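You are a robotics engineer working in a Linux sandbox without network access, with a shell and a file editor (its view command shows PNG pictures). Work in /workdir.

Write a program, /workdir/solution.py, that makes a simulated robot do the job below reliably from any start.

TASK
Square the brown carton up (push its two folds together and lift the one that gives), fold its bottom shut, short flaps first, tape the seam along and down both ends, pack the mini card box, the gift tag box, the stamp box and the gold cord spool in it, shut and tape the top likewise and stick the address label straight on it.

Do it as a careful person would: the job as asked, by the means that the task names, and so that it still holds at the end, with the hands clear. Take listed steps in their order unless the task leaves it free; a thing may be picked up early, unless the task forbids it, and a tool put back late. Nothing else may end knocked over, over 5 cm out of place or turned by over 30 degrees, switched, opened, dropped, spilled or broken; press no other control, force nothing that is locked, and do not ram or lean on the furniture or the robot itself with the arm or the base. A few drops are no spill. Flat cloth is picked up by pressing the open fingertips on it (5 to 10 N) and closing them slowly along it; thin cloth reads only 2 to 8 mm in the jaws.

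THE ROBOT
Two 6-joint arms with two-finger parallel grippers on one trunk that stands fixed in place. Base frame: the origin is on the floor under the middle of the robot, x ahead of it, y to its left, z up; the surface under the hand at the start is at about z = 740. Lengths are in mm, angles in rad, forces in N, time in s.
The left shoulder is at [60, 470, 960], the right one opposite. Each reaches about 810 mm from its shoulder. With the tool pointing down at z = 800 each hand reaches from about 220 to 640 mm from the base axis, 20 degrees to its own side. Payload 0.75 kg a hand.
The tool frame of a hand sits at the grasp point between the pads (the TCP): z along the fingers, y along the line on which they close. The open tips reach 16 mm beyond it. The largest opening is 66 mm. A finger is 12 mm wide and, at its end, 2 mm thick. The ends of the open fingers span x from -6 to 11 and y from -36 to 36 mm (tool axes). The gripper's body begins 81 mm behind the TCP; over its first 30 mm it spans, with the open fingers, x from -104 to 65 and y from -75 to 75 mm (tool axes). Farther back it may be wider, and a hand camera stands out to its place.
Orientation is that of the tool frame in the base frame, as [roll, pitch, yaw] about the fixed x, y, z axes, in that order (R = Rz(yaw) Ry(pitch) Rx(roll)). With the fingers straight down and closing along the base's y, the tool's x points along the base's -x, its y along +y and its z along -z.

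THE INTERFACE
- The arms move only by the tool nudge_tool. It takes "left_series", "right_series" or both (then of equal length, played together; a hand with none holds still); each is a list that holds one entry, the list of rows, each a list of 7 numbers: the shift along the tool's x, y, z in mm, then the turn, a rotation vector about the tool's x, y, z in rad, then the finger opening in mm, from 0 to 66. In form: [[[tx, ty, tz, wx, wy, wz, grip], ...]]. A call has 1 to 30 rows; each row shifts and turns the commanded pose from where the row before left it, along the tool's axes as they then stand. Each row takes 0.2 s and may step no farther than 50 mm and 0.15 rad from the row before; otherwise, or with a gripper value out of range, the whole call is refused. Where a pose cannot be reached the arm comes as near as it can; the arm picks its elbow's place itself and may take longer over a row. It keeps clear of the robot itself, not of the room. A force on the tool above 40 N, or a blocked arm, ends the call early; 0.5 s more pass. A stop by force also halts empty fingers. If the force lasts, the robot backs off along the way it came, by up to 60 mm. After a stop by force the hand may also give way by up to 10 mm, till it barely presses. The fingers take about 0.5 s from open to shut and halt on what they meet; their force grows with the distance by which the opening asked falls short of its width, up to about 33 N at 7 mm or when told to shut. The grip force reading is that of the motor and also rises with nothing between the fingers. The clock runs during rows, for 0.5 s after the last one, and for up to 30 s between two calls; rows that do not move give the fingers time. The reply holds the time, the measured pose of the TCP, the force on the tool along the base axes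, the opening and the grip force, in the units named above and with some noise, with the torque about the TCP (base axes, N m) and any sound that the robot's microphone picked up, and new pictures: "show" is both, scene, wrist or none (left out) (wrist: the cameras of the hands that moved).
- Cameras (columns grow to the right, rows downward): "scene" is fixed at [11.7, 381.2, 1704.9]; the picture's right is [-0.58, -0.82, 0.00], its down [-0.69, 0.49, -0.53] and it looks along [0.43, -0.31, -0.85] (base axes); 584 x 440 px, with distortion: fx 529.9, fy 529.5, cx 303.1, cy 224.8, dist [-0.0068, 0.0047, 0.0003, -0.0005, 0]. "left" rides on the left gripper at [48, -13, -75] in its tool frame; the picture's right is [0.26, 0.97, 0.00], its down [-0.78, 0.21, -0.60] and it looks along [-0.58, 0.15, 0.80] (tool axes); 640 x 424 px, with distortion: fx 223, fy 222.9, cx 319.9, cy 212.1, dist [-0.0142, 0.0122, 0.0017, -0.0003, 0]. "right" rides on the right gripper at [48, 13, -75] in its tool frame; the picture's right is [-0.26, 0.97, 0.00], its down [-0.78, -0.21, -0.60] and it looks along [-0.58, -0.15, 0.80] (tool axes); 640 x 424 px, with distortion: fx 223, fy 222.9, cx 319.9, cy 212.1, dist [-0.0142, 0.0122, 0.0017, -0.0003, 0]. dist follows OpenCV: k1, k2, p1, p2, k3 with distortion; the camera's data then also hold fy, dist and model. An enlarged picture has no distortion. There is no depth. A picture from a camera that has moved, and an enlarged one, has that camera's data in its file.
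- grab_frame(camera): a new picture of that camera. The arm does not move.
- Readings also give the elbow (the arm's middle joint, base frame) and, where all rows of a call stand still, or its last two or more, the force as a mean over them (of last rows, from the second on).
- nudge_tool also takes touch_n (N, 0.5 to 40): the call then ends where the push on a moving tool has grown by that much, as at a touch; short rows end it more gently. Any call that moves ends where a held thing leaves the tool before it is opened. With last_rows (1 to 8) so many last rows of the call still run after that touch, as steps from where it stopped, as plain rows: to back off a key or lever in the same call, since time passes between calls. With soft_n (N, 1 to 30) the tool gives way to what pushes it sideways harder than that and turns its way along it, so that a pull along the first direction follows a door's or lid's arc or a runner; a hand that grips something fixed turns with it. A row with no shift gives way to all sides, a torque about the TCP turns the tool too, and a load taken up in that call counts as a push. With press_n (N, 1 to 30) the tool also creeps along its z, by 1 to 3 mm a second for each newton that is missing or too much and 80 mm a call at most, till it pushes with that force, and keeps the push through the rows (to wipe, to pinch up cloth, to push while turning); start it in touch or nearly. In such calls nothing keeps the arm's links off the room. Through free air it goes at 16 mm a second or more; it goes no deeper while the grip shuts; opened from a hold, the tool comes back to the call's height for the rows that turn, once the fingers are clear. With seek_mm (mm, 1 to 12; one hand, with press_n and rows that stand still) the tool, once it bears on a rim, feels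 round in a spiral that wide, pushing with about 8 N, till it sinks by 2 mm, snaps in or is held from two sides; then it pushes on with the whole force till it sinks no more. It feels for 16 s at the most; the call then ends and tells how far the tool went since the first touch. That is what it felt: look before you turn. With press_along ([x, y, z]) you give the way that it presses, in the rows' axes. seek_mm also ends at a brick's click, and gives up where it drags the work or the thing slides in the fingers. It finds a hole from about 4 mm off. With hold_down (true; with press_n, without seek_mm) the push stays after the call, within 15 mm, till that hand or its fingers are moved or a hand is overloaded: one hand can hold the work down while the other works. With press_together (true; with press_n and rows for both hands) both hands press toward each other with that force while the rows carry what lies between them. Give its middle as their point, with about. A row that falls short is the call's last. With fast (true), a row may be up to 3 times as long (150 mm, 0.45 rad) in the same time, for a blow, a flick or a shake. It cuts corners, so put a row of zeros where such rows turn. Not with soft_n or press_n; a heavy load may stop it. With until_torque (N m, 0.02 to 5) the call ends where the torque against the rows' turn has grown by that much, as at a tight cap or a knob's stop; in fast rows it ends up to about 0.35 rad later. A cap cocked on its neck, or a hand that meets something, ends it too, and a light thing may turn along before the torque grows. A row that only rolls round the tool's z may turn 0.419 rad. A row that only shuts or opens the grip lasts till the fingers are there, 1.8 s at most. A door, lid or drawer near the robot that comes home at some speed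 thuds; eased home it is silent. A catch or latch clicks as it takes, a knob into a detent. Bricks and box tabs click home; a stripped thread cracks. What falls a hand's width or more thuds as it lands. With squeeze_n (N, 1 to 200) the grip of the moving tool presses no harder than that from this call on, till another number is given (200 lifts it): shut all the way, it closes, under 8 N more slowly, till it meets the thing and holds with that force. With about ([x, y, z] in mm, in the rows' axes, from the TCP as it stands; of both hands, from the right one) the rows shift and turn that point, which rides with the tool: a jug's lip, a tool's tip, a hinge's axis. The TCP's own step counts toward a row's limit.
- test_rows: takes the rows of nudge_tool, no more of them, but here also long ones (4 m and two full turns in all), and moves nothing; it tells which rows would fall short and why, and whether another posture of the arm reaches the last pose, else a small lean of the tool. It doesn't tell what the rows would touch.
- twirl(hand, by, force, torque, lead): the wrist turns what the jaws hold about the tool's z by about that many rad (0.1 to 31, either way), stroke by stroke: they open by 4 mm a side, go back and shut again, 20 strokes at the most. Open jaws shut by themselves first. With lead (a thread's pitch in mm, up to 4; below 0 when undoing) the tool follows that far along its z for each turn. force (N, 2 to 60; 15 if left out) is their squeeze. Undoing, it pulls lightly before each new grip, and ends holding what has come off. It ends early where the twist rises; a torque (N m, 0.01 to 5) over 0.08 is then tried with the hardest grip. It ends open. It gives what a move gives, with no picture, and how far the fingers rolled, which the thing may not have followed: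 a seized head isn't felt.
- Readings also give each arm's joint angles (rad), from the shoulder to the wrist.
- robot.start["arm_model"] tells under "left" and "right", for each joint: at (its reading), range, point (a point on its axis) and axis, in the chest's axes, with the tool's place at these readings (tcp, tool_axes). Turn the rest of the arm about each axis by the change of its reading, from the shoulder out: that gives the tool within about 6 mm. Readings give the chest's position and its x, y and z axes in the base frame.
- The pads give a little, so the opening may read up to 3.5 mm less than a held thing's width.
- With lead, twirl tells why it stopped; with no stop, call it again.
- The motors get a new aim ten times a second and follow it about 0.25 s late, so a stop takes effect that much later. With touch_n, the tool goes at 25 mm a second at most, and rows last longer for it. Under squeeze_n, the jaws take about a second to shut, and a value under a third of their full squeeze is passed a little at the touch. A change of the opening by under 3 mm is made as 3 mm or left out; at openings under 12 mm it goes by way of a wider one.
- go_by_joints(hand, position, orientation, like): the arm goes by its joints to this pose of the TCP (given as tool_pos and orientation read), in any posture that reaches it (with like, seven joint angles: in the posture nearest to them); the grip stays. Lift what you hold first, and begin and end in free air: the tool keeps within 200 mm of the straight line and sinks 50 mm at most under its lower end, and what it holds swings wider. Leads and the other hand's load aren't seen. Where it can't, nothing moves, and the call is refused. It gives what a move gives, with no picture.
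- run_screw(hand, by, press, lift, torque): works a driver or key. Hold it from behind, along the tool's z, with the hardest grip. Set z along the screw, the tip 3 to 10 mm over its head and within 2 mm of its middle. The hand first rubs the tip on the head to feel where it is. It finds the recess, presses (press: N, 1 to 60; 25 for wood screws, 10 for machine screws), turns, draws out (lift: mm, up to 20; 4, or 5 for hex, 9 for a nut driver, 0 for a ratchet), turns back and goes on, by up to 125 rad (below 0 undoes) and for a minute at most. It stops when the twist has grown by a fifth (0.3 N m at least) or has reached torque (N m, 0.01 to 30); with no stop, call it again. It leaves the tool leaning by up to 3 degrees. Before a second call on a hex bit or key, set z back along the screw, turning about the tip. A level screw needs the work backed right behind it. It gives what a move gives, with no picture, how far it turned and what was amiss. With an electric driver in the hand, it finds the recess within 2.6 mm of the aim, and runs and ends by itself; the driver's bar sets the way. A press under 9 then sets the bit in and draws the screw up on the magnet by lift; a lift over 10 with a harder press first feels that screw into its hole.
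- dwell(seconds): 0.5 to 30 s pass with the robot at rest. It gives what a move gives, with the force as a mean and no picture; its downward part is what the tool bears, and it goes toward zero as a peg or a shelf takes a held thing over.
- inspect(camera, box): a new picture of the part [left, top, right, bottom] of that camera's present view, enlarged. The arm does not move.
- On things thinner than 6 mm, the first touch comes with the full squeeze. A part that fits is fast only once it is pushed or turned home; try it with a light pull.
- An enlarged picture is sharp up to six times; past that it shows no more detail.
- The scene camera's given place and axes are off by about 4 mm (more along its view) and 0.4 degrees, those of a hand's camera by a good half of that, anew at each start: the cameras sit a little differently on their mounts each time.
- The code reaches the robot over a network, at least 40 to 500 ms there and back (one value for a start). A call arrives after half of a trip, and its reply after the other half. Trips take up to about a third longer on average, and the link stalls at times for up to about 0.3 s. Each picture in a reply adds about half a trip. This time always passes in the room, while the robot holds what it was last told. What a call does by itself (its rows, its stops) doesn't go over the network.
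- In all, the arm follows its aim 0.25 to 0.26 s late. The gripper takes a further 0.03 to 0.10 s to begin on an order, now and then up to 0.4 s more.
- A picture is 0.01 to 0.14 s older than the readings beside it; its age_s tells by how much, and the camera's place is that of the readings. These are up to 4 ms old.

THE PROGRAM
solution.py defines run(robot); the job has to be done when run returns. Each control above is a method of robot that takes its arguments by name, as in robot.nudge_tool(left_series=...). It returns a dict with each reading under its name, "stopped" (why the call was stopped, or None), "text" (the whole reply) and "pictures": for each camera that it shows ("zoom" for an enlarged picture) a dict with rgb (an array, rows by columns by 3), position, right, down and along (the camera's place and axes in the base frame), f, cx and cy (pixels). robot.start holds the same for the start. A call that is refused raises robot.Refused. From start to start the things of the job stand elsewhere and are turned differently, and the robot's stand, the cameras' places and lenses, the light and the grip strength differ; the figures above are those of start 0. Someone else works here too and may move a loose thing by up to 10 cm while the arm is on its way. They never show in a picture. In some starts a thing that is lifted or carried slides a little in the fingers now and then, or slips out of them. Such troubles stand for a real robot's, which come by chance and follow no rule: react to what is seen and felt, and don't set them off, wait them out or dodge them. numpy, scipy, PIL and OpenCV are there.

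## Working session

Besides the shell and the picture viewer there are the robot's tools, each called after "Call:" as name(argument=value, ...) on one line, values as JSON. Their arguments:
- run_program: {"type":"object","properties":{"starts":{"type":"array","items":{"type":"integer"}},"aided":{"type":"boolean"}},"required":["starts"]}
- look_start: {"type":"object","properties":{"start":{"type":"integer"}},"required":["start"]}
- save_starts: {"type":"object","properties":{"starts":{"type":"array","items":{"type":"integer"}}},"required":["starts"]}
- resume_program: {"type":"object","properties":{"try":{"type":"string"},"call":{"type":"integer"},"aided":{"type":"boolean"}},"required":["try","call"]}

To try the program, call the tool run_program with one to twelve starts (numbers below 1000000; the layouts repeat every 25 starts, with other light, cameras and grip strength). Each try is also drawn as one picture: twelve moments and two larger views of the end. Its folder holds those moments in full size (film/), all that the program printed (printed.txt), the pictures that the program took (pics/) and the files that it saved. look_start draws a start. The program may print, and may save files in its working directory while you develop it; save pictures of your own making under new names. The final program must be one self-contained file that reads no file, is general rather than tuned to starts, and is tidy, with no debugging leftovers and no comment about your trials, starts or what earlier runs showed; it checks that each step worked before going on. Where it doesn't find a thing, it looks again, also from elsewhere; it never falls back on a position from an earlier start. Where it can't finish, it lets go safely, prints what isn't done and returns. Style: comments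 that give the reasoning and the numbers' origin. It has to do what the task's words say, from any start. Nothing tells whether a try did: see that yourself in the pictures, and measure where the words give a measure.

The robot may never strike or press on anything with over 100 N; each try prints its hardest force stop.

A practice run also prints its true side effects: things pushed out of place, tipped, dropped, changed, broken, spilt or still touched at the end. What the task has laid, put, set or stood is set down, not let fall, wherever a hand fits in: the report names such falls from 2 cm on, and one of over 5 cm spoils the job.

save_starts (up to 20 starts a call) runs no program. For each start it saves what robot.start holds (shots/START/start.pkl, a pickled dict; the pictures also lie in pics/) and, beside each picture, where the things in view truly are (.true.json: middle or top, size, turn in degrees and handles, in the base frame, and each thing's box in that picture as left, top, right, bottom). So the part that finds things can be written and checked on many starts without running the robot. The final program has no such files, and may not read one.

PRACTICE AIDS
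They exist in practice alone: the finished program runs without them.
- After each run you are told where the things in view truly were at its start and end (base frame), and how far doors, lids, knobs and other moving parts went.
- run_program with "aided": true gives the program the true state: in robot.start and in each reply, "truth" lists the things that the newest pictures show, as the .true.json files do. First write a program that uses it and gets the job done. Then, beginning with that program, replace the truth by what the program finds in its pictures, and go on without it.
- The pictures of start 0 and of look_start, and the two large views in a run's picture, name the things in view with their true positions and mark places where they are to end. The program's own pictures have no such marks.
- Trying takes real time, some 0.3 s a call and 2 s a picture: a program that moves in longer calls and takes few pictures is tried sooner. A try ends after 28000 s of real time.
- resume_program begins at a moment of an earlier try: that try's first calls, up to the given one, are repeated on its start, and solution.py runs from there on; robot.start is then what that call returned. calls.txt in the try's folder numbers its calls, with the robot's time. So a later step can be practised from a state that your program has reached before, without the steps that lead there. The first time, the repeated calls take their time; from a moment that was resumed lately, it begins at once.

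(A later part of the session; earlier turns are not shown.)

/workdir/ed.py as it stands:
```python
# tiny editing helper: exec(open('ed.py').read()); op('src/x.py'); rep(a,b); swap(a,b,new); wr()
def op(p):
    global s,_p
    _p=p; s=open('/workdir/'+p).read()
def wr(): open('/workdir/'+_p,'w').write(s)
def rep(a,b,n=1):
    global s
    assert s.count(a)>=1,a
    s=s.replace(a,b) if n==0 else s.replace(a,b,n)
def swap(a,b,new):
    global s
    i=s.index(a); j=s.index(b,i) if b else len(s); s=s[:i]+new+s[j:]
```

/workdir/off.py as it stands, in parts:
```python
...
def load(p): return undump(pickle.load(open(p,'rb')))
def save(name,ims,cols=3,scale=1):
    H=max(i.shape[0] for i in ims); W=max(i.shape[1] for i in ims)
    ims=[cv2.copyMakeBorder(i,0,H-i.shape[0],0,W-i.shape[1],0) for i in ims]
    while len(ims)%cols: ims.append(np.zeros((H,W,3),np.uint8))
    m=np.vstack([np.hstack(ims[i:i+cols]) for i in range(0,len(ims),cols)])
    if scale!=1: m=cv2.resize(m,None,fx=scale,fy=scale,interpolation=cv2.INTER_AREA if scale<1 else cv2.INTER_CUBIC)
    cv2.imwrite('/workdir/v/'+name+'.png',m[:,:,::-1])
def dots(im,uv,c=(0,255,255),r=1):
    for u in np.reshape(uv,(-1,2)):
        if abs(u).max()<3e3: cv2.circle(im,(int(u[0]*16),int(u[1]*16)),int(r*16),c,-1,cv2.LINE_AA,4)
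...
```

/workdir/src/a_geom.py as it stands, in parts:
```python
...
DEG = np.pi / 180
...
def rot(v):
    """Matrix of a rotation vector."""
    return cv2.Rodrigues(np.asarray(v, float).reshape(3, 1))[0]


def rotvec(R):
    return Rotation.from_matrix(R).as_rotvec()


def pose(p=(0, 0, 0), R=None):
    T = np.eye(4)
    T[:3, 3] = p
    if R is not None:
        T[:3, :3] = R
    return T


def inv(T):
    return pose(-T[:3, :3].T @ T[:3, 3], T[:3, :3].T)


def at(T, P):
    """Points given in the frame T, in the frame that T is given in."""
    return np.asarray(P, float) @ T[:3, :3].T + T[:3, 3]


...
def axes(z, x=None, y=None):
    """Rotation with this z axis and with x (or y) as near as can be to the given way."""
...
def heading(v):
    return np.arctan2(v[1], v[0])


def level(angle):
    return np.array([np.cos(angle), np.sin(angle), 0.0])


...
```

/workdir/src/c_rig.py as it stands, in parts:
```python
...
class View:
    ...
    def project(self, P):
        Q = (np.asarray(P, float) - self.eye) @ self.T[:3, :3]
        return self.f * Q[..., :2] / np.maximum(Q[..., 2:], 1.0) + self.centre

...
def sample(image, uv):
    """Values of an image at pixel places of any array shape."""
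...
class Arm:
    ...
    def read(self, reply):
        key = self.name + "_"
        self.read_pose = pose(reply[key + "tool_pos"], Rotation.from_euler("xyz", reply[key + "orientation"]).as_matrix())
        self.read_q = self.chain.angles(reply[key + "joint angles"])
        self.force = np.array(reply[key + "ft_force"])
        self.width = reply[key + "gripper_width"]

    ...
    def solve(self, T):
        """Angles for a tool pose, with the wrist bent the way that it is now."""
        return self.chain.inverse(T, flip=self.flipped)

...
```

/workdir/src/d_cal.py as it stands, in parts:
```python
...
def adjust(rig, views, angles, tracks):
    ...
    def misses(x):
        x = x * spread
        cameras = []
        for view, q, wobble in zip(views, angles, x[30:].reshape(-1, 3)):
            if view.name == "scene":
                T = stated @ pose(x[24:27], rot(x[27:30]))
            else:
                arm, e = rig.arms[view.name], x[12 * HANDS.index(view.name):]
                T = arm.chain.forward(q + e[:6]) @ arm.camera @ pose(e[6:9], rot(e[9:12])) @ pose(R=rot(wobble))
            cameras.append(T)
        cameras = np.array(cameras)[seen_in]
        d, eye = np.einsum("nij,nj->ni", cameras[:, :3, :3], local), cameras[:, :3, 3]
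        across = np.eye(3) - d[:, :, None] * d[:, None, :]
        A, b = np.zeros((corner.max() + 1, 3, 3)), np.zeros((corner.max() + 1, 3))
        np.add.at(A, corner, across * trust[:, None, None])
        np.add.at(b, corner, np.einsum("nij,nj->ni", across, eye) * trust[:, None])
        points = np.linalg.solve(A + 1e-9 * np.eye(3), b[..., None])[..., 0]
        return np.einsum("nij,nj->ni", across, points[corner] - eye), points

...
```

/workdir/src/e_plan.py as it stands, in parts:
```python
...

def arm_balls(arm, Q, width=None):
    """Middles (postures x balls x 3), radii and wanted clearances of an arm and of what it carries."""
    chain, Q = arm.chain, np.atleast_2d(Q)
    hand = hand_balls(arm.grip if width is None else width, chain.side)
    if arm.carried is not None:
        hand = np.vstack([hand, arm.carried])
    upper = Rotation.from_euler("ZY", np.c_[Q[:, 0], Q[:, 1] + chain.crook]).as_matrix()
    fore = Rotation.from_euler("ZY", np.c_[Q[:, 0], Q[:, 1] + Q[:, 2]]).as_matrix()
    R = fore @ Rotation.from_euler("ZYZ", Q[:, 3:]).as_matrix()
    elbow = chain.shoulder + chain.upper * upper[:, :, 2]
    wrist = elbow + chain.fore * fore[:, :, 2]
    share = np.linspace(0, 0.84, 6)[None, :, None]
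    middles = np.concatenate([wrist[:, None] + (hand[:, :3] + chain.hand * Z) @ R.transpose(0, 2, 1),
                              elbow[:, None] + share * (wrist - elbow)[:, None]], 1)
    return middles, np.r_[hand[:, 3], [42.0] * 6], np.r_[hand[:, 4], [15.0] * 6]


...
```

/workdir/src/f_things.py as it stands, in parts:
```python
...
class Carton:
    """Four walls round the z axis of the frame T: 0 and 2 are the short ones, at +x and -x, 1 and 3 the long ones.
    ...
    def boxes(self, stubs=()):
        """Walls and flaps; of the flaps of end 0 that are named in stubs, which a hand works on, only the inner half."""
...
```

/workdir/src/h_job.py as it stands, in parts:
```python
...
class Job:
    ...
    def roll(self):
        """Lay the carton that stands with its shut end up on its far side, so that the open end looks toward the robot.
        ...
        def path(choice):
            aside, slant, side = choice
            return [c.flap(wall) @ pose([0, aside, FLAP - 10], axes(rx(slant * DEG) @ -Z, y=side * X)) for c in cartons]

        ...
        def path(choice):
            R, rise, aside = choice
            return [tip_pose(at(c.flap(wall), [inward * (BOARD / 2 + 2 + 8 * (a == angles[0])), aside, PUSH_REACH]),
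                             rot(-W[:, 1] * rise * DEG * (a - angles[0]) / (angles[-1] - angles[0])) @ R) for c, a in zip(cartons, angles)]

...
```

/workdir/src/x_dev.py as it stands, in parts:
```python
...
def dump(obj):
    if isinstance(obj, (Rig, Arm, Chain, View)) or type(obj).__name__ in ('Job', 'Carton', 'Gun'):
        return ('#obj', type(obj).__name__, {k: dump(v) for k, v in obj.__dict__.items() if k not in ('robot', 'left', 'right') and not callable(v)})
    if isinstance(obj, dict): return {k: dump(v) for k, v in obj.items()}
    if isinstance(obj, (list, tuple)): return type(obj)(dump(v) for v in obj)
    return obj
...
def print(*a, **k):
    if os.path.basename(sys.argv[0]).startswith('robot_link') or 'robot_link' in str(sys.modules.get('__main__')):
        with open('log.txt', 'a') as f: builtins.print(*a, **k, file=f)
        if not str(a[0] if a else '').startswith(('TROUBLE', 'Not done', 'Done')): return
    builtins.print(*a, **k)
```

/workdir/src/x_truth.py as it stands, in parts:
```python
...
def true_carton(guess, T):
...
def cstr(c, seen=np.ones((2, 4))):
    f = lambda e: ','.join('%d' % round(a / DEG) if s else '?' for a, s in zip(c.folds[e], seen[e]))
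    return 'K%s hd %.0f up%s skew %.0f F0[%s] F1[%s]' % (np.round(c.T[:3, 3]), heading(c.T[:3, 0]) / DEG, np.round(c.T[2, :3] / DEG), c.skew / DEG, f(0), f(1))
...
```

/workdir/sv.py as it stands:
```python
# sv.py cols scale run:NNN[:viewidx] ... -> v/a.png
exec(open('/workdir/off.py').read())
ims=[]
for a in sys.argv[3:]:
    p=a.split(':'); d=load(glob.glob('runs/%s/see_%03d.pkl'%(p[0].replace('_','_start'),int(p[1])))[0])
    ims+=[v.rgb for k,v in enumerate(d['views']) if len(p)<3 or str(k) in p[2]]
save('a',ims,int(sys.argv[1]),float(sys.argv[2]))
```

View /workdir/v/a.png

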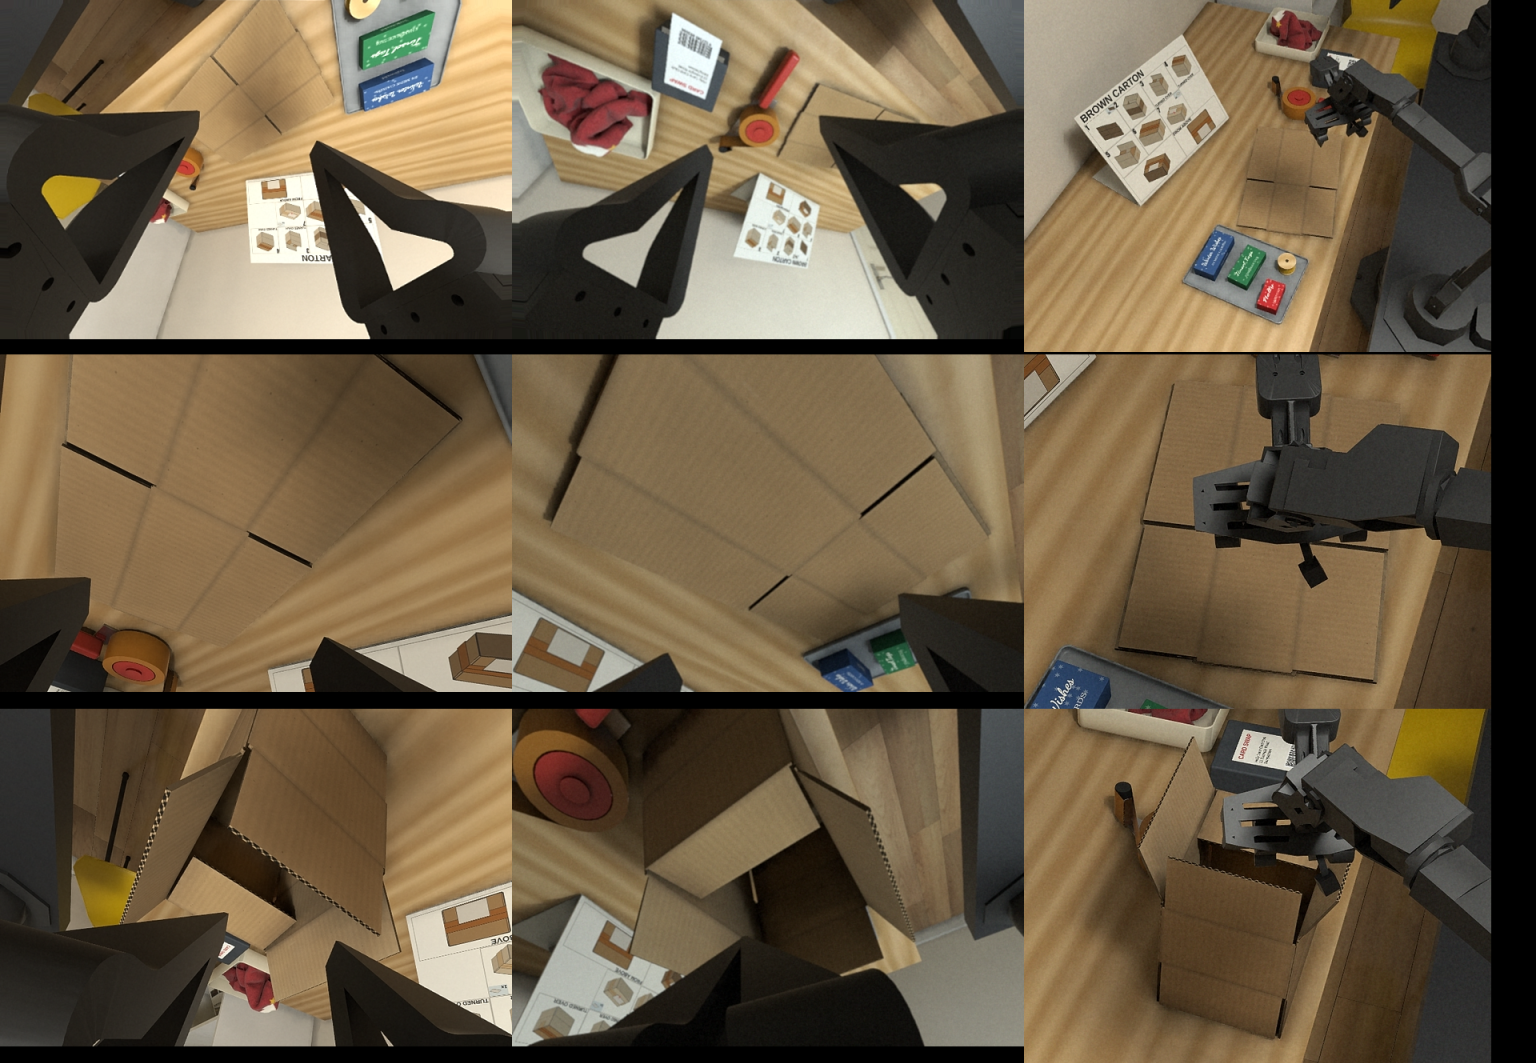

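```bash
cd /workdir && python3 sv.py 3 0.8 072_31:199:0 072_31:216 072_31:236:01 072_47:538:0 072_31:324:0 072_31:326 072_31:569:0 072_31:577
```

```text
(no output)
```

View /workdir/v/a.png

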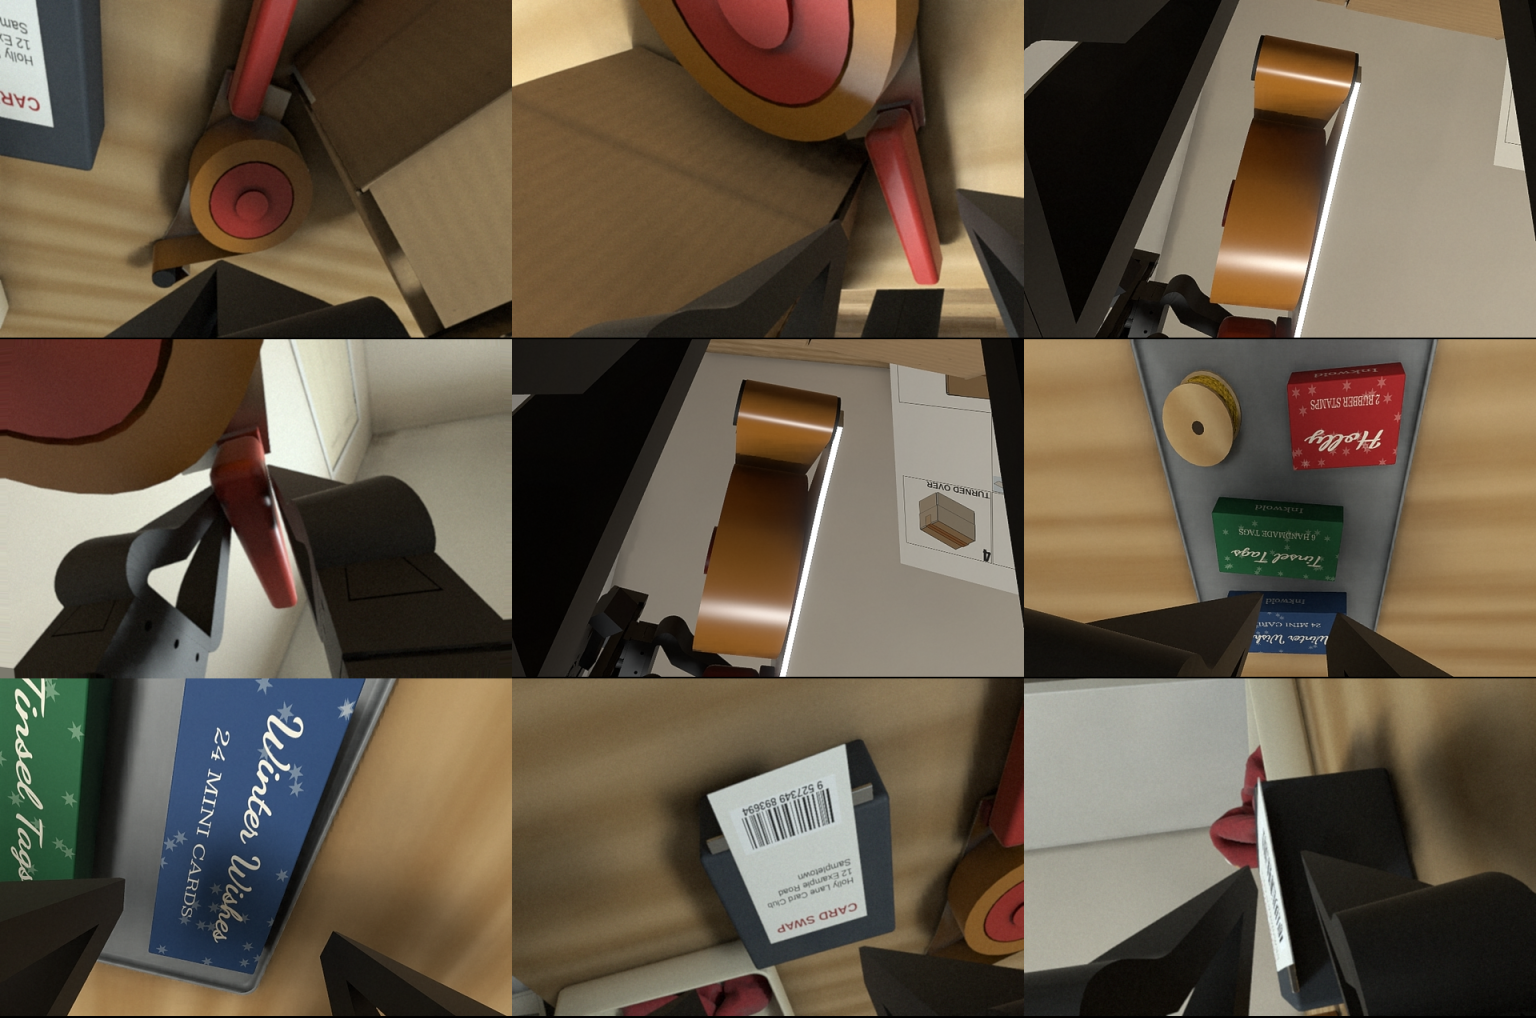

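```bash
cd /workdir && cat > src/g_see.py <<'EOF'

# ---------------------------------------------------------------------------
# Seeing. The carton has nearly the table's colour, so things are measured by their edges: a model of boxes
# and cylinders is moved till its visible edges lie on edges in the pictures.
# ---------------------------------------------------------------------------
TURNS = 12      # directions into which edges are sorted


def stroke(angle, reach):
    """Filter that averages along a line."""
    v, u = np.mgrid[-reach:reach + 1, -reach:reach + 1]
    weight = np.maximum(0, 1 - np.abs(v * np.cos(angle) - u * np.sin(angle))) * (np.hypot(u, v) <= reach + 0.3)
    return (weight / weight.sum()).astype(np.float32)


def find_edges(rgb):
    """For each direction across an edge, the pixels on such edges. Wood grain and shadows are soft and are left out."""
    tone = cv2.GaussianBlur(np.log(rgb.astype(np.float32) + 25), (0, 0), 0.7)
    tone -= cv2.GaussianBlur(tone, (0, 0), 2.2)
    du, dv = (cv2.Sobel(tone, -1, *order, scale=1 / 8) for order in ((1, 0), (0, 1)))
    angles = np.arange(TURNS) * np.pi / TURNS
    slopes = []
    for a in angles:
        slope = cv2.filter2D(cv2.addWeighted(du, np.cos(a), dv, np.sin(a), 0), -1, stroke(a + np.pi / 2, 5))
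        slopes.append(cv2.sqrt(cv2.transform(slope * slope, np.ones((1, 3)))))
    steepest = np.max(slopes, 0)
    floor = np.maximum(np.maximum(0.7 * steepest, 0.45 * cv2.dilate(steepest, np.ones((7, 7)))), 2.2 * np.median(steepest[::4, ::4]))
    return [(slope >= cv2.dilate(slope, (stroke(a, 2) > 0.08).astype(np.uint8))) & (slope > floor) for a, slope in zip(angles, slopes)]
EOF
cat > p1.py <<'EOF'
exec(open('/workdir/off.py').read())
import time
ims=[]
for a in sys.argv[1:]:
    p=a.split(':'); d=load(glob.glob('runs/%s/see_%03d.pkl'%(p[0].replace('_','_start'),int(p[1])))[0]); v=d['views'][int(p[2])]
    t=time.time(); E=find_edges(v.rgb); print(time.time()-t, np.mean(E))
    im=(v.rgb*0.5).astype(np.uint8)
    for k,e in enumerate(E): im[e]=cv2.cvtColor(np.uint8([[[k*15,200,255]]]),cv2.COLOR_HSV2RGB)[0,0]
    ims.append(im)
save('a',ims,2)
EOF
python3 p1.py 072_31:33:0 072_31:37:1 072_31:137:0 072_31:137:1
```

```text
0.09226799011230469 0.010220125786163521
0.07564282417297363 0.0059352784360189575
0.06631112098693848 0.007037421011058452
0.06487798690795898 0.007399350809636651
```

View /workdir/v/a.png

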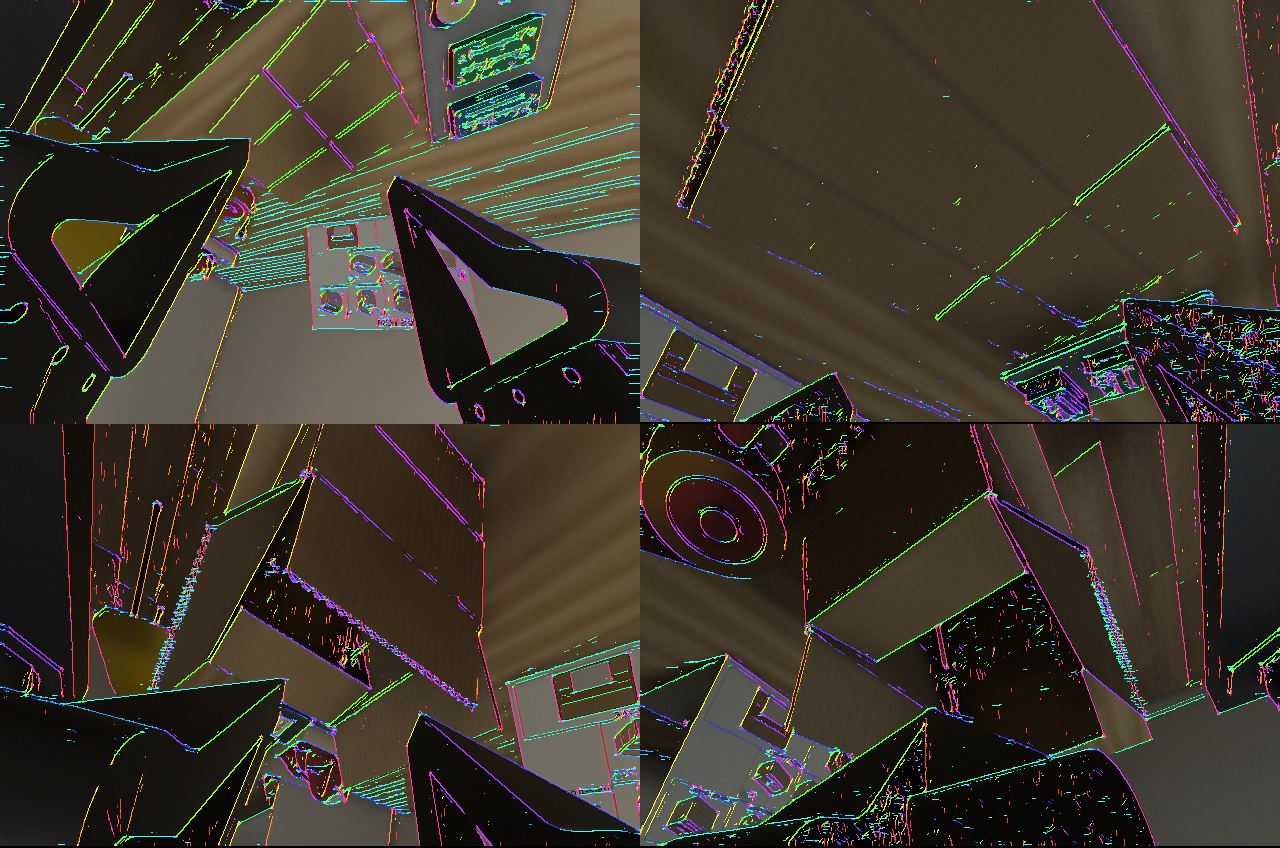

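```bash
cd /workdir && python3 - <<'EOF'
exec(open('/workdir/ed.py').read())
op('src/g_see.py')
rep("np.log(rgb.astype(np.float32) + 25)","np.sqrt(rgb.astype(np.float32) + 60)")
wr()
EOF
cat >> src/g_see.py <<'EOF'


class Sight:
    """A view made ready for fitting: how far each pixel is from an edge of each direction, and what the arms hide."""

    def __init__(self, view, arms):
        self.view = view
        self.apart = np.vstack([cv2.distanceTransform(np.uint8(~e), cv2.DIST_L2, cv2.DIST_MASK_PRECISE) for e in find_edges(view.rgb)]) ** 2
        self.depth = np.full(view.rgb.shape[:2], 1e4, np.float32)
        balls = np.vstack([np.c_[at(inv(view.T), middles[0]), radii] for middles, radii, _ in (arm_balls(arm, arm.q, arm.width, False) for arm in arms)])
        for x, y, z, radius in balls[np.argsort(-balls[:, 2])]:
            if z > radius + 10:
                spot = view.f * np.array([x, y]) / z + view.centre
                cv2.circle(self.depth, tuple(map(int, spot)), int(view.f * (1.15 * radius + 2) / z), z, -1)
        self.depth[:4] = self.depth[-4:] = self.depth[:, :4] = self.depth[:, -4:] = 0

    def shows(self, P):
        """Whether points are in the picture and not behind an arm."""
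        return sample(self.depth, self.view.project(P)) > np.abs((P - self.view.eye) @ self.view.T[:3, 2])

    def normals(self, P, along):
        step = self.view.project(P + along) - self.view.project(P)
        angle = np.arctan2(step[:, 0], -step[:, 1])
        return np.c_[np.cos(angle), np.sin(angle)], np.round(angle / np.pi * TURNS) % TURNS

    def misses(self, P, normal, turn):
        """How far (mm) the points are from the nearest edge of their direction: across their own edge, and in all."""
        view = self.view
        uv = np.clip(view.project(P), 2, view.size - 3)
        uv[..., 1] += turn * view.size[1]
        before, behind = sample(self.apart, uv - normal), sample(self.apart, uv + normal)
        scale = np.maximum((P - view.eye) @ view.T[:3, 2], 1) / view.f
        return (before - behind) / 4 * scale, np.sqrt(np.maximum((before + behind) / 2 - 1.5, 0)) * scale


def cylinder(T, radius, low, high):
    """As box, round the z axis of T; its half size has only two numbers."""
    return T @ pose((low + high) / 2 * Z), np.array([radius, (high - low) / 2])


def solid_edges(half, eye, step):
    """Points on the edges of a box, or on the rims and the outline of a cylinder, and their directions."""
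    def spaced(reach):
        count = int(2 * reach / step + 0.5)
        return (np.arange(count) + 0.5) * 2 * reach / max(count, 1) - reach

    if len(half) == 3:
        rows = [(np.roll([s, a * half[k - 2], b * half[k - 1]], k), np.eye(3)[k]) for k in range(3) for a in (-1, 1) for b in (-1, 1) for s in spaced(half[k])]
    else:
        radius, height = half
        grazing = np.arccos(min(1.0, radius / np.hypot(*eye[:2])))
        rows = [(radius * level(a) + z * Z, level(a + np.pi / 2)) for a in spaced(np.pi * radius) / radius for z in (-height, height)]
        rows += [(radius * level(heading(eye) + a) + z * Z, Z) for a in (-grazing, grazing) for z in spaced(height)]
    return np.reshape(rows, (-1, 2, 3)).transpose(1, 0, 2)


def unhidden(P, eye, solids):
    """Whether the eye sees the points past the solids, which count as 0.4 mm smaller so as not to hide their own edges."""
    free = np.ones(len(P), bool)
    for T, half in solids:
        p, half = at(inv(T), P), np.maximum(half - 0.4, 0.02)
        d = at(inv(T), eye) - p + 1e-6
        flat = slice(0 if len(half) == 3 else -1, None)
        middle, reach = -p[:, flat] / d[:, flat], half[flat] / np.abs(d[:, flat])
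        enter, leave = (middle - reach).max(1), (middle + reach).min(1)
        if len(half) == 2:
            square = (d[:, :2] ** 2).sum(1)
            middle = -(p[:, :2] * d[:, :2]).sum(1) / square
            reach = np.sqrt(np.maximum(middle ** 2 - ((p[:, :2] ** 2).sum(1) - half[0] ** 2) / square, 0))
            enter, leave = np.maximum(enter, middle - reach), np.minimum(leave, middle + reach)
        free &= np.maximum(enter, 0) >= np.minimum(leave, 1)
    return free


class Outline:
    """The edges of some solids as one sight shows them."""

    def __init__(self, sight, solids, others, step):
        eye = sight.view.eye
        pieces = [solid_edges(half, at(inv(T), eye), step) for T, half in solids]
        self.sight, self.owner = sight, np.repeat(np.arange(len(solids)), [piece.shape[1] for piece in pieces])
        self.local, along = np.concatenate(pieces, 1)
        P = self.points(solids)
        along = np.einsum("nij,nj->ni", np.array([T[:3, :3] for T, _ in solids])[self.owner], along)
        seen = unhidden(P, eye, solids + others) & ((P - eye) @ sight.view.T[:3, 2] > 20)
        self.owner, self.local, self.P = self.owner[seen], self.local[seen], P[seen]
        self.normal, self.turn = sight.normals(self.P, along[seen])

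    def points(self, solids):
        frames = np.array([T for T, _ in solids])[self.owner]
        return np.einsum("nij,nj->ni", frames[:, :3, :3], self.local) + frames[:, :3, 3]

    def hits(self, P=None, within=1.5):
        """For each point, whether it is in view, and how well (0 to 1) it lies on an edge."""
        P = self.P if P is None else P
        shown = self.sight.shows(P)
        return shown, shown * np.exp(-0.5 * (self.sight.misses(P, self.normal, self.turn)[1] / within) ** 2)

    def score(self, P=None, within=1.5):
        """Points on edges, less what chance would give."""
        shown, hit = self.hits(P, within)
        return (hit - (0.17 + 0.04 * within) * shown).sum(-1)


def fit(sights, shape, spread, others=(), step=12.0, tries=400):
    """The numbers x, each about as large as its spread, for which the solids shape(x) best match the sights.

    Random tries are scored, and the best of them are drawn onto the nearest edges with ever less tolerance. With several
    sights, each may also be shifted by some 2 mm, which is what the calibration leaves.
    Returns x, the score, and the share of the visible edges that were found.
    """
    count, dice = len(spread), np.random.default_rng(0)
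    spread = np.r_[spread, np.full(3 * len(sights), 2.0 if len(sights) > 1 else 0.01)]
    x = np.zeros(len(spread))       # in units of the spread
    for tolerances in ((10, 7, 5, 3.5, 2.5, 2), (4, 2.5, 1.8, 1.5, 1.5)):
        solids = shape((x * spread)[:count])
        nudged = [shape((x * spread)[:count] + 0.01 * change) for change in np.diag(spread[:count])]
        outlines, slopes = [Outline(sight, solids, list(others), step) for sight in sights], []
        for k, outline in enumerate(outlines):
            slope = np.zeros((len(x),) + outline.P.shape)
            slope[:count] = [(outline.points(some) - outline.P) / 0.01 for some in nudged]
            slope[count + 3 * k:count + 3 * k + 3] = spread[-1] * np.eye(3)[:, None]
            slopes.append(slope)
        base = np.r_[x[:count], 0 * x[count:]]

        def placed(xs):
            return [(outline, outline.P + np.tensordot(xs - base, slope, 1)) for outline, slope in zip(outlines, slopes)]

        def best(xs, number, within):
            return xs[np.argsort(0.5 * (xs ** 2).sum(1) - sum(outline.score(P, within) for outline, P in placed(xs)))[:number]]

        xs = x[None]
        if tries:
            xs = np.vstack([x, best(np.pad(dice.normal(size=(tries, count)), ((0, 0), (0, len(x) - count))), 15, 5.0)])
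        J = np.vstack([np.einsum("kni,ni->nk", slope, outline.across()) for outline, slope in zip(outlines, slopes)])
        for tolerance in tolerances:
            across, apart, shown = np.concatenate([(*o.sight.misses(P, o.normal, o.turn), o.sight.shows(P)) for o, P in placed(xs)], -1)
            weighted = J.T * (shown / (1 + (apart / tolerance) ** 2) ** 2 / tolerance ** 2)[:, None]
            xs = xs + np.linalg.solve(weighted @ J + np.eye(len(x)), weighted @ across[..., None] - xs[..., None])[..., 0]
        x, tries = best(xs, 1, 1.5)[0], 0
    shown, hit = np.concatenate([outline.hits(P) for outline, P in placed(x)], 1)
    return (x * spread)[:count], sum(outline.score(P) for outline, P in placed(x)), hit.sum() / (shown.sum() + 5)


def moved(T, x):
    """The frame shifted by x[:3] and turned by x[3:6] (degrees), along and about the base's axes."""
    return pose(T[:3, 3] + x[:3], rot(np.asarray(x[3:6]) * DEG) @ T[:3, :3])


def fit_carton(sights, guess, others, reach=8.0, tries=400):
    def varied(carton, x):
        return Carton(moved(carton.T, x), carton.skew + x[6] * DEG, carton.folds + x[7:].reshape(2, 4) * DEG)

    flat = guess.skew < 0.2
    spread = np.r_[reach, reach, [1, 0.2, 0.2, 3, 0.3] + [0.5] * 8 if flat else [3, 1, 1, 3, 4] + [6] * 4 + [2] * 4]
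    x, score, share = fit(sights, lambda x: varied(guess, x).boxes(), spread, others, tries=tries)
    return varied(guess, x), score, share
EOF
python3 - <<'EOF'
exec(open('/workdir/ed.py').read())
op('src/g_see.py')
rep('''    def hits(self''','''    def across(self):
        """The directions in which the points have to move by 1 mm to cross their edges by 1 mm in the picture."""
        view = self.sight.view
        slant = ((view.project(self.P) - view.centre) * self.normal).sum(1) / view.f
        return np.c_[self.normal, -slant] @ view.T[:3, :3].T

    def hits(self''')
wr()
op('src/e_plan.py')
rep("def arm_balls(arm, Q, width=None):","def arm_balls(arm, Q, width=None, laden=True):")
rep("    if arm.carried is not None:\n        hand","    if laden and arm.carried is not None:\n        hand")
wr()
EOF
cat > pl.py <<'EOF'
exec(open('/workdir/off.py').read())
import time
cv2.setNumThreads(1)
def rec(a):
    p=a.split(':'); return load(glob.glob('runs/%s/see_%03d.pkl'%(p[0].replace('_','_start'),int(p[1])))[0])
def index():
    f='/workdir/index.pkl'; I=pickle.load(open(f,'rb')) if os.path.exists(f) else {}
    for p in sorted(glob.glob('runs/*/see_*.pkl')):
        k=p.split('/')[1].replace('start','')+':'+str(int(p.split('_')[-1][:-4]))
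        if k not in I: I[k]=pickle.load(open(p,'rb'))['kind']
    pickle.dump(I,open(f,'wb')); return I
def sights(d): return [Sight(v,d['job'].rig.arms.values()) for v in d['views']]
def others(d,without=()): return [b for n,bs in d['job'].things.items() if n not in ('table','stand','tray')+tuple(without) for b in bs]
def draw(S,solids,oth=(),truth=None,step=5):
    ims=[]
    for s in S:
        im=s.view.rgb.copy(); im[s.depth<1e3]//=2; im[s.depth<1e3,2]+=60
        for so,c in ((truth,(0,255,0)),(solids,(255,0,255))):
            if so: o=Outline(s,so,list(oth),step); dots(im,s.view.project(o.P[s.shows(o.P)]),c,0.9)
        ims.append(im)
    return ims
def pmap(f,ks):
    import multiprocessing as mp
    with mp.Pool(2) as p: return p.map(f,ks,1)
EOF
cat > p2.py <<'EOF'
exec(open('/workdir/pl.py').read())
ims=[]
for a in sys.argv[1:]:
    d=rec(a); t=time.time(); S=sights(d); t1=time.time(); c,sc,sh=fit_carton(S,d['guess'],others(d)); t2=time.time()
    tr,seen,cost=true_carton(d['guess'],d['truth'])
    print(a,d['kind'],'%.2f %.2f s score %.0f share %.2f'%(t1-t,t2-t1,sc,sh)); print(' guess',cstr(d['guess'])); print(' fit  ',cstr(c)); print(' true ',cstr(tr,seen))
    ims+=draw(S,c.boxes(),others(d))
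save('a',ims,3,0.8)
EOF
export OMP_NUM_THREADS=1; python3 p2.py 072_31:37 072_31:137
```

```text
072_31:37 carton 0.44 0.31 s score 402 share 0.62
 guess K[484. 129. 746.] hd -80 up[ 0. 57.  0.] skew 2 F0[0,0,0,0] F1[0,0,0,0]
 fit   K[483. 131. 747.] hd -79 up[-0. 57. -0.] skew 2 F0[0,0,0,0] F1[0,0,0,0]
 true  K[484. 129. 746.] hd -80 up[ 0. 57.  0.] skew 2 F0[0,0,0,0] F1[?,?,0,?]
072_31:137 carton 0.45 0.31 s score 565 share 0.70
 guess K[416.  -0. 871.] hd -90 up[ 0.  0. 57.] skew 85 F0[88,-23,0,-24] F1[0,0,0,0]
 fit   K[414.   4. 873.] hd -90 up[ 0. -0. 57.] skew 88 F0[101,-23,1,-24] F1[0,0,0,1]
 true  K[415.   3. 871.] hd -90 up[-0.  0. 57.] skew 88 F0[101,-23,0,-24] F1[0,?,0,?]
```

View /workdir/v/a.png

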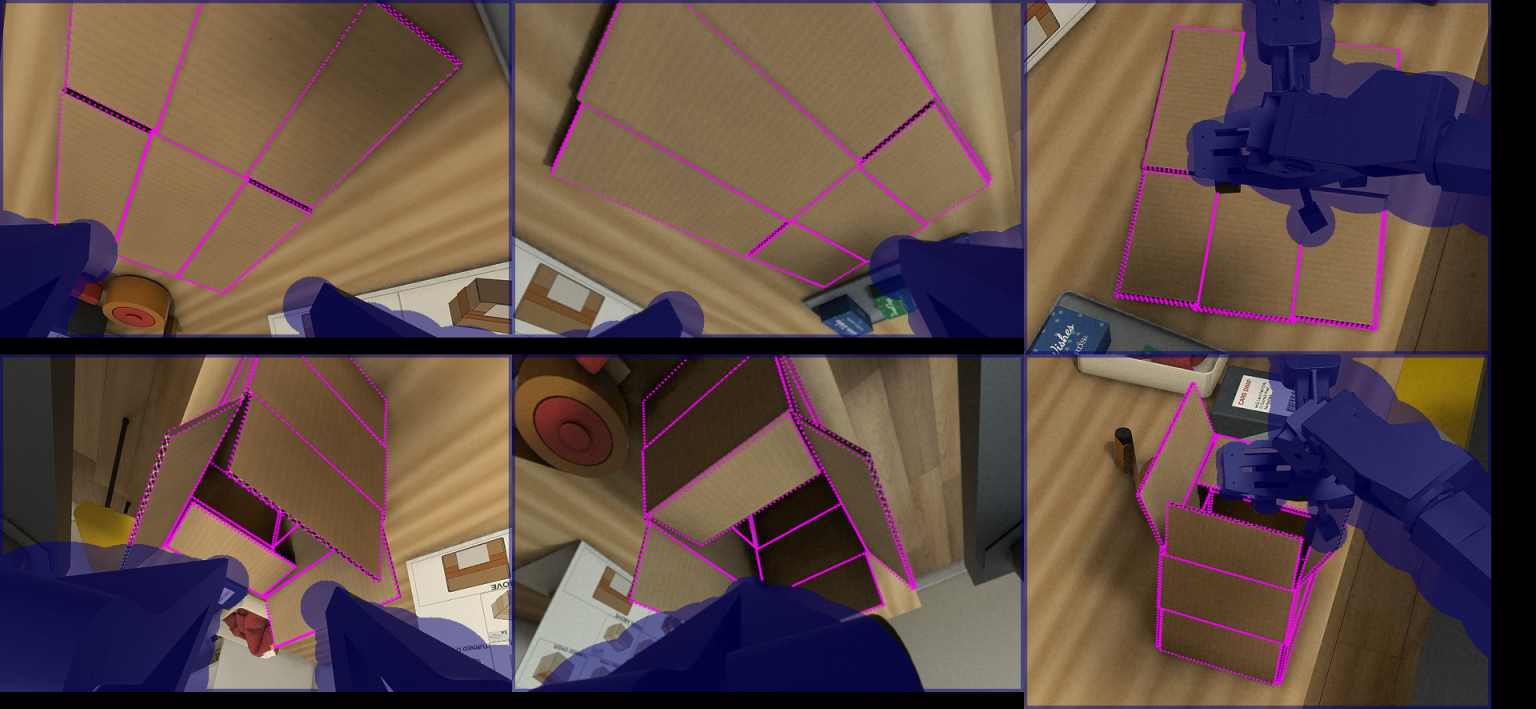

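```bash
cd /workdir && cat > p3.py <<'EOF'
exec(open('/workdir/pl.py').read())
I=index()
def one(a):
    d=rec(a); S=sights(d); c,sc,sh=fit_carton(S,d['guess'],others(d))
    tr,seen,cost=true_carton(c,d['truth'])
    e=np.r_[c.T[:3,3]-tr.T[:3,3],rotvec(c.T[:3,:3]@tr.T[:3,:3].T)/DEG,(c.skew-tr.skew)/DEG,((c.folds-tr.folds)*seen)[0]/DEG]
    return a,d['kind'],sc,sh,np.linalg.norm(d['guess'].outline()-tr.outline(),axis=1).max(),np.linalg.norm(c.outline()-tr.outline(),axis=1).max(),cost,e
R=pmap(one,[k for k,v in I.items() if v in('carton','confirm','held shut')])
for kind in('carton','confirm','held shut'):
    r=[x for x in R if x[1]==kind]; E=np.array([x[-1] for x in r if x[5]<9])
    print(kind,len(r),'mean',E.mean(0).round(1),'sd',E.std(0).round(1),'share',np.percentile([x[3] for x in r if x[5]<9],[0,5,50]),'score',np.percentile([x[2] for x in r if x[5]<9],[0,5,50]).round())
    for x in r:
        if x[5]>=8: print('  %s sc %.0f sh %.2f guess off %.0f fit off %.0f cost %.0f'%(x[0],*x[2:7]),x[7].round().astype(int))
EOF
export OMP_NUM_THREADS=1; time python3 p3.py
```

```text
Traceback (most recent call last):
  File "/workdir/p3.py", line 2, in <module>
    I=index()
  File "<string>", line 10, in index
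EOFError: Ran out of input

real	0m0.669s
user	0m0.562s
sys	0m0.072s
```

```bash
cd /workdir && find runs -name 'see_*.pkl' -size -1k | tee /dev/stderr | wc -l; find runs -name 'see_*.pkl' -size -1k -delete; export OMP_NUM_THREADS=1; time python3 p3.py 2>&1 | tail -60
```

```text
0
Traceback (most recent call last):
  File "/workdir/p3.py", line 2, in <module>
    I=index()
  File "<string>", line 10, in index
EOFError: Ran out of input
real	0m0.519s
user	0m0.442s
sys	0m0.073s
```

```bash
cd /workdir && python3 - <<'EOF'
import glob,pickle,os
for p in sorted(glob.glob('runs/*/see_*.pkl')):
    try: pickle.load(open(p,'rb'))
    except Exception as e: print(p,os.path.getsize(p),type(e).__name__); os.rename(p,p+'.bad')
EOF
export OMP_NUM_THREADS=1; time python3 p3.py 2>&1 | tail -60
```

```text
runs/058_start14/see_098.pkl 1621346 EOFError
runs/066_start47/see_052.pkl 1621346 EOFError
  063_4:241 sc 309 sh 0.65 guess off 7 fit off 22 cost 2 [ 2 -2  0  0  0  0  0 -4 16  0 12]
  063_4:533 sc 257 sh 0.66 guess off 0 fit off 25 cost 1 [  3  -1   0   0   0   0   0  -1  -4  -3 -18]
  063_4:565 sc 269 sh 0.67 guess off 4 fit off 17 cost 1 [  2  -1   0   0   0   0   0  -1 -12  -3   0]
  063_4:577 sc 284 sh 0.69 guess off 0 fit off 16 cost 1 [  2  -1  -1   0   0   0   0  -1 -12  -3  -5]
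  065_31:71 sc -111 sh 0.10 guess off 235 fit off 236 cost 2 [115 -90 -38   4 -20 -19  12   2   4   0   0]
  065_31:84 sc -27 sh 0.20 guess off 92 fit off 81 cost 3 [ 2  7 21 -3 21 -5  0 -6  0  2  4]
  065_31:117 sc 339 sh 0.52 guess off 113 fit off 106 cost 2 [ 0  5  3  0  0  0 -3  0  2 85  2]
  065_31:137 sc 145 sh 0.35 guess off 111 fit off 108 cost 2 [ -2 -30  -2   0  -1  -1  23  86  -1  -4   2]
  065_33:71 sc -145 sh 0.07 guess off 322 fit off 309 cost 1 [ 112 -147    8    0    0  -34   20    0    2    1    0]
  065_33:117 sc 263 sh 0.47 guess off 111 fit off 97 cost 2 [-5 13  4  0  0 -1 -9 -1 -1 77  1]
  065_33:137 sc 44 sh 0.27 guess off 111 fit off 102 cost 2 [-10 -42   1   0  -1  -2  34  81  -1  -2   0]
  065_46:71 sc -125 sh 0.11 guess off 278 fit off 274 cost 2 [  63 -169   -3   -3    0  -32    3    6    0   -3    0]
  065_46:84 sc -82 sh 0.16 guess off 110 fit off 96 cost 2 [-94   6   0   0   1   0  -3   0  -1   0  14]
  065_47:71 sc -127 sh 0.11 guess off 461 fit off 465 cost 2 [ 165 -112 -157   19   70  -43  -28   -1    0    0   -1]
  069_31:133 sc 518 sh 0.66 guess off 112 fit off 119 cost 2 [ 0  0  3  0  0  0  0 99  0  0  0]
  069_47:85 sc 40 sh 0.26 guess off 180 fit off 170 cost 2 [-164    1    1    0    0    0    5    8    0    3   -5]
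  069_47:134 sc 569 sh 0.71 guess off 116 fit off 124 cost 2 [ -2   2   3   0   0   0   0 102  -1   0   0]
  071_47:101 sc -112 sh 0.14 guess off 122 fit off 122 cost 3 [-104    3    2    0    0   -4    4   -1    0    0   -8]
  072_31:265 sc 359 sh 0.65 guess off 23 fit off 16 cost 1 [  0   0   0   0   0   0   0  -2 -11  -2   1]
  072_31:566 sc 273 sh 0.66 guess off 55 fit off 31 cost 1 [ 0  1  1  0  0  0  0  0 15  2 22]
  072_31:614 sc 361 sh 0.76 guess off 36 fit off 11 cost 2 [ 0  0  0  0  0  0  0  1  0 -1 -7]
  072_47:266 sc 396 sh 0.66 guess off 5 fit off 20 cost 2 [-2  2  3  0  0  0  0  0 16 -4 13]
  072_47:570 sc 346 sh 0.70 guess off 51 fit off 29 cost 1 [-1  1  3  0  0  0  0 -1 16 -3 22]
confirm 158 mean [-1.4 -0.2  0.9 -0.1 -0.  -0.1 -0.   0.   0.   0.1  0.1] sd [2.5 1.7 1.4 0.2 0.3 0.3 0.3 0.7 0.8 0.9 0.6] share [0.49 0.59 0.75] score [ 62.  77. 258.]
  057_0:40 sc 70 sh 0.58 guess off 0 fit off 8 cost 2 [-6 -2  0  0  0 -1  0  0  0  0  0]
  057_0:52 sc 220 sh 0.80 guess off 0 fit off 9 cost 1 [-5 -3  0  0  0 -1  0  0  0  0  0]
  060_0:52 sc 276 sh 0.86 guess off 0 fit off 9 cost 1 [-6 -3  0  0  0 -1  0  0  0  0  0]
  060_0:74 sc 252 sh 0.67 guess off 2 fit off 8 cost 2 [-3 -4 -2  0  0 -1  0  1  0  0  0]
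  060_0:99 sc 282 sh 0.80 guess off 0 fit off 12 cost 2 [-5 -2 -2  0  0 -1  0  1 -1  0 -5]
  060_0:118 sc 249 sh 0.76 guess off 2 fit off 8 cost 2 [-6 -2 -1  0  1  0  0  0  0 -1  0]
  060_0:150 sc 192 sh 0.80 guess off 1 fit off 9 cost 1 [-5 -2  1  0  0 -1  0  1  1  0  0]
  060_0:165 sc 264 sh 0.76 guess off 1 fit off 8 cost 1 [-5 -1  0  0  0 -1  0  1  0  0 -1]
  062_0:99 sc 289 sh 0.81 guess off 1 fit off 10 cost 2 [-5 -2 -1  0  0 -1  0  1  0  0 -4]
  062_0:163 sc 169 sh 0.77 guess off 12 fit off 10 cost 1 [-7 -3 -1  0  1  0  0  0  1 -2  0]
  062_0:259 sc 113 sh 0.52 guess off 18 fit off 11 cost 2 [-6 -3 -2  0  1 -1  1  2 -1  2 -1]
  063_0:40 sc 65 sh 0.53 guess off 0 fit off 9 cost 2 [-6 -3  0  0  0 -1  0  0  0  0  0]
  063_0:52 sc 285 sh 0.85 guess off 1 fit off 9 cost 1 [-5 -3  0  0  0 -1  0  0  0  0  0]
  063_0:73 sc 295 sh 0.71 guess off 2 fit off 8 cost 2 [-3 -4 -2  0  0 -1  0  1  0  2  0]
  063_0:98 sc 305 sh 0.83 guess off 0 fit off 11 cost 2 [-4 -2 -2  0  0 -1  0  1  0  0 -4]
  063_0:118 sc 258 sh 0.77 guess off 2 fit off 8 cost 2 [-6 -3 -1  0  0  0  0  0  0 -1  0]
  063_0:138 sc 331 sh 0.71 guess off 1 fit off 9 cost 2 [-6 -2  1  0  1 -1  0  0  0  1  1]
  063_0:151 sc 237 sh 0.79 guess off 0 fit off 8 cost 2 [-5 -3 -1  0  0 -1  0  0  0  0  0]
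  063_0:162 sc 160 sh 0.85 guess off 7 fit off 9 cost 1 [-5 -4 -1  0  0  0 -1  0  1  0 -1]
  063_0:242 sc 252 sh 0.68 guess off 0 fit off 12 cost 2 [-4 -1 -2  0  0 -1  0 -1  0  0  0]
  063_0:255 sc 193 sh 0.66 guess off 0 fit off 10 cost 2 [-7 -4 -1  0  0 -1  0  0  0  1  0]
  063_4:163 sc 164 sh 0.71 guess off 9 fit off 10 cost 2 [ 2 -2  0  0  0  0  0  0  0 -3 -1]
  065_31:163 sc 28 sh 0.31 guess off 104 fit off 112 cost 3 [ 16 -50   1   3  -2   1  19   4  -6   1  90]
  065_33:120 sc 215 sh 0.69 guess off 1 fit off 8 cost 2 [-4  1  2  0  0  0  0  0  0  2 -2]
  065_33:153 sc 279 sh 0.80 guess off 1 fit off 9 cost 2 [-4 -2  3  0  0  1 -2  2  2  0  0]
  065_33:164 sc 54 sh 0.42 guess off 102 fit off 114 cost 2 [  9 -34  -1   0  -1   0  22  -1   1   1  93]
  069_47:117 sc 392 sh 0.80 guess off 1 fit off 8 cost 3 [-2  0  3  0  0  0  0  0  3  0  0]
  072_31:281 sc 247 sh 0.74 guess off 2 fit off 18 cost 2 [-1  2  2  0  0  0  0  1  0 13  0]
  072_47:117 sc 411 sh 0.82 guess off 1 fit off 8 cost 2 [-3  1  3  0  0  0  0  0  3  0  0]
  072_47:187 sc 152 sh 0.83 guess off 6 fit off 9 cost 3 [-1  0  1  0  0  0  0  0  0  1  0]
  072_47:423 sc 316 sh 0.78 guess off 5 fit off 11 cost 2 [-2  1  3  0  0  0  0  0  4  0  0]
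held shut 8 mean [ 0.8  0.6  0.6 -0.2  0.  -0.   0.1 -2.5  0.1 -1.7 -0.7] sd [1.3 1.5 1.  0.1 0.1 0.3 0.1 1.7 0.1 0.6 0.5] share [0.73 0.74 0.83] score [257. 258. 313.]
  062_0:186 sc 280 sh 0.82 guess off 5 fit off 10 cost 2 [-4 -2 -1  0  0  0  0  0  1 -1 -1]
  063_0:187 sc 281 sh 0.80 guess off 4 fit off 12 cost 1 [-4 -3 -2  0  0 -1  0 -1  0  0 -1]
  072_47:212 sc 374 sh 0.79 guess off 5 fit off 9 cost 2 [-1  3  3  0  0  0  0 -4  0 -2  0]
  072_47:510 sc 335 sh 0.87 guess off 5 fit off 12 cost 3 [-1  2  2  0  0  0  0 -7  0 -1  0]
real	2m14.896s
user	4m15.741s
sys	0m10.310s
```

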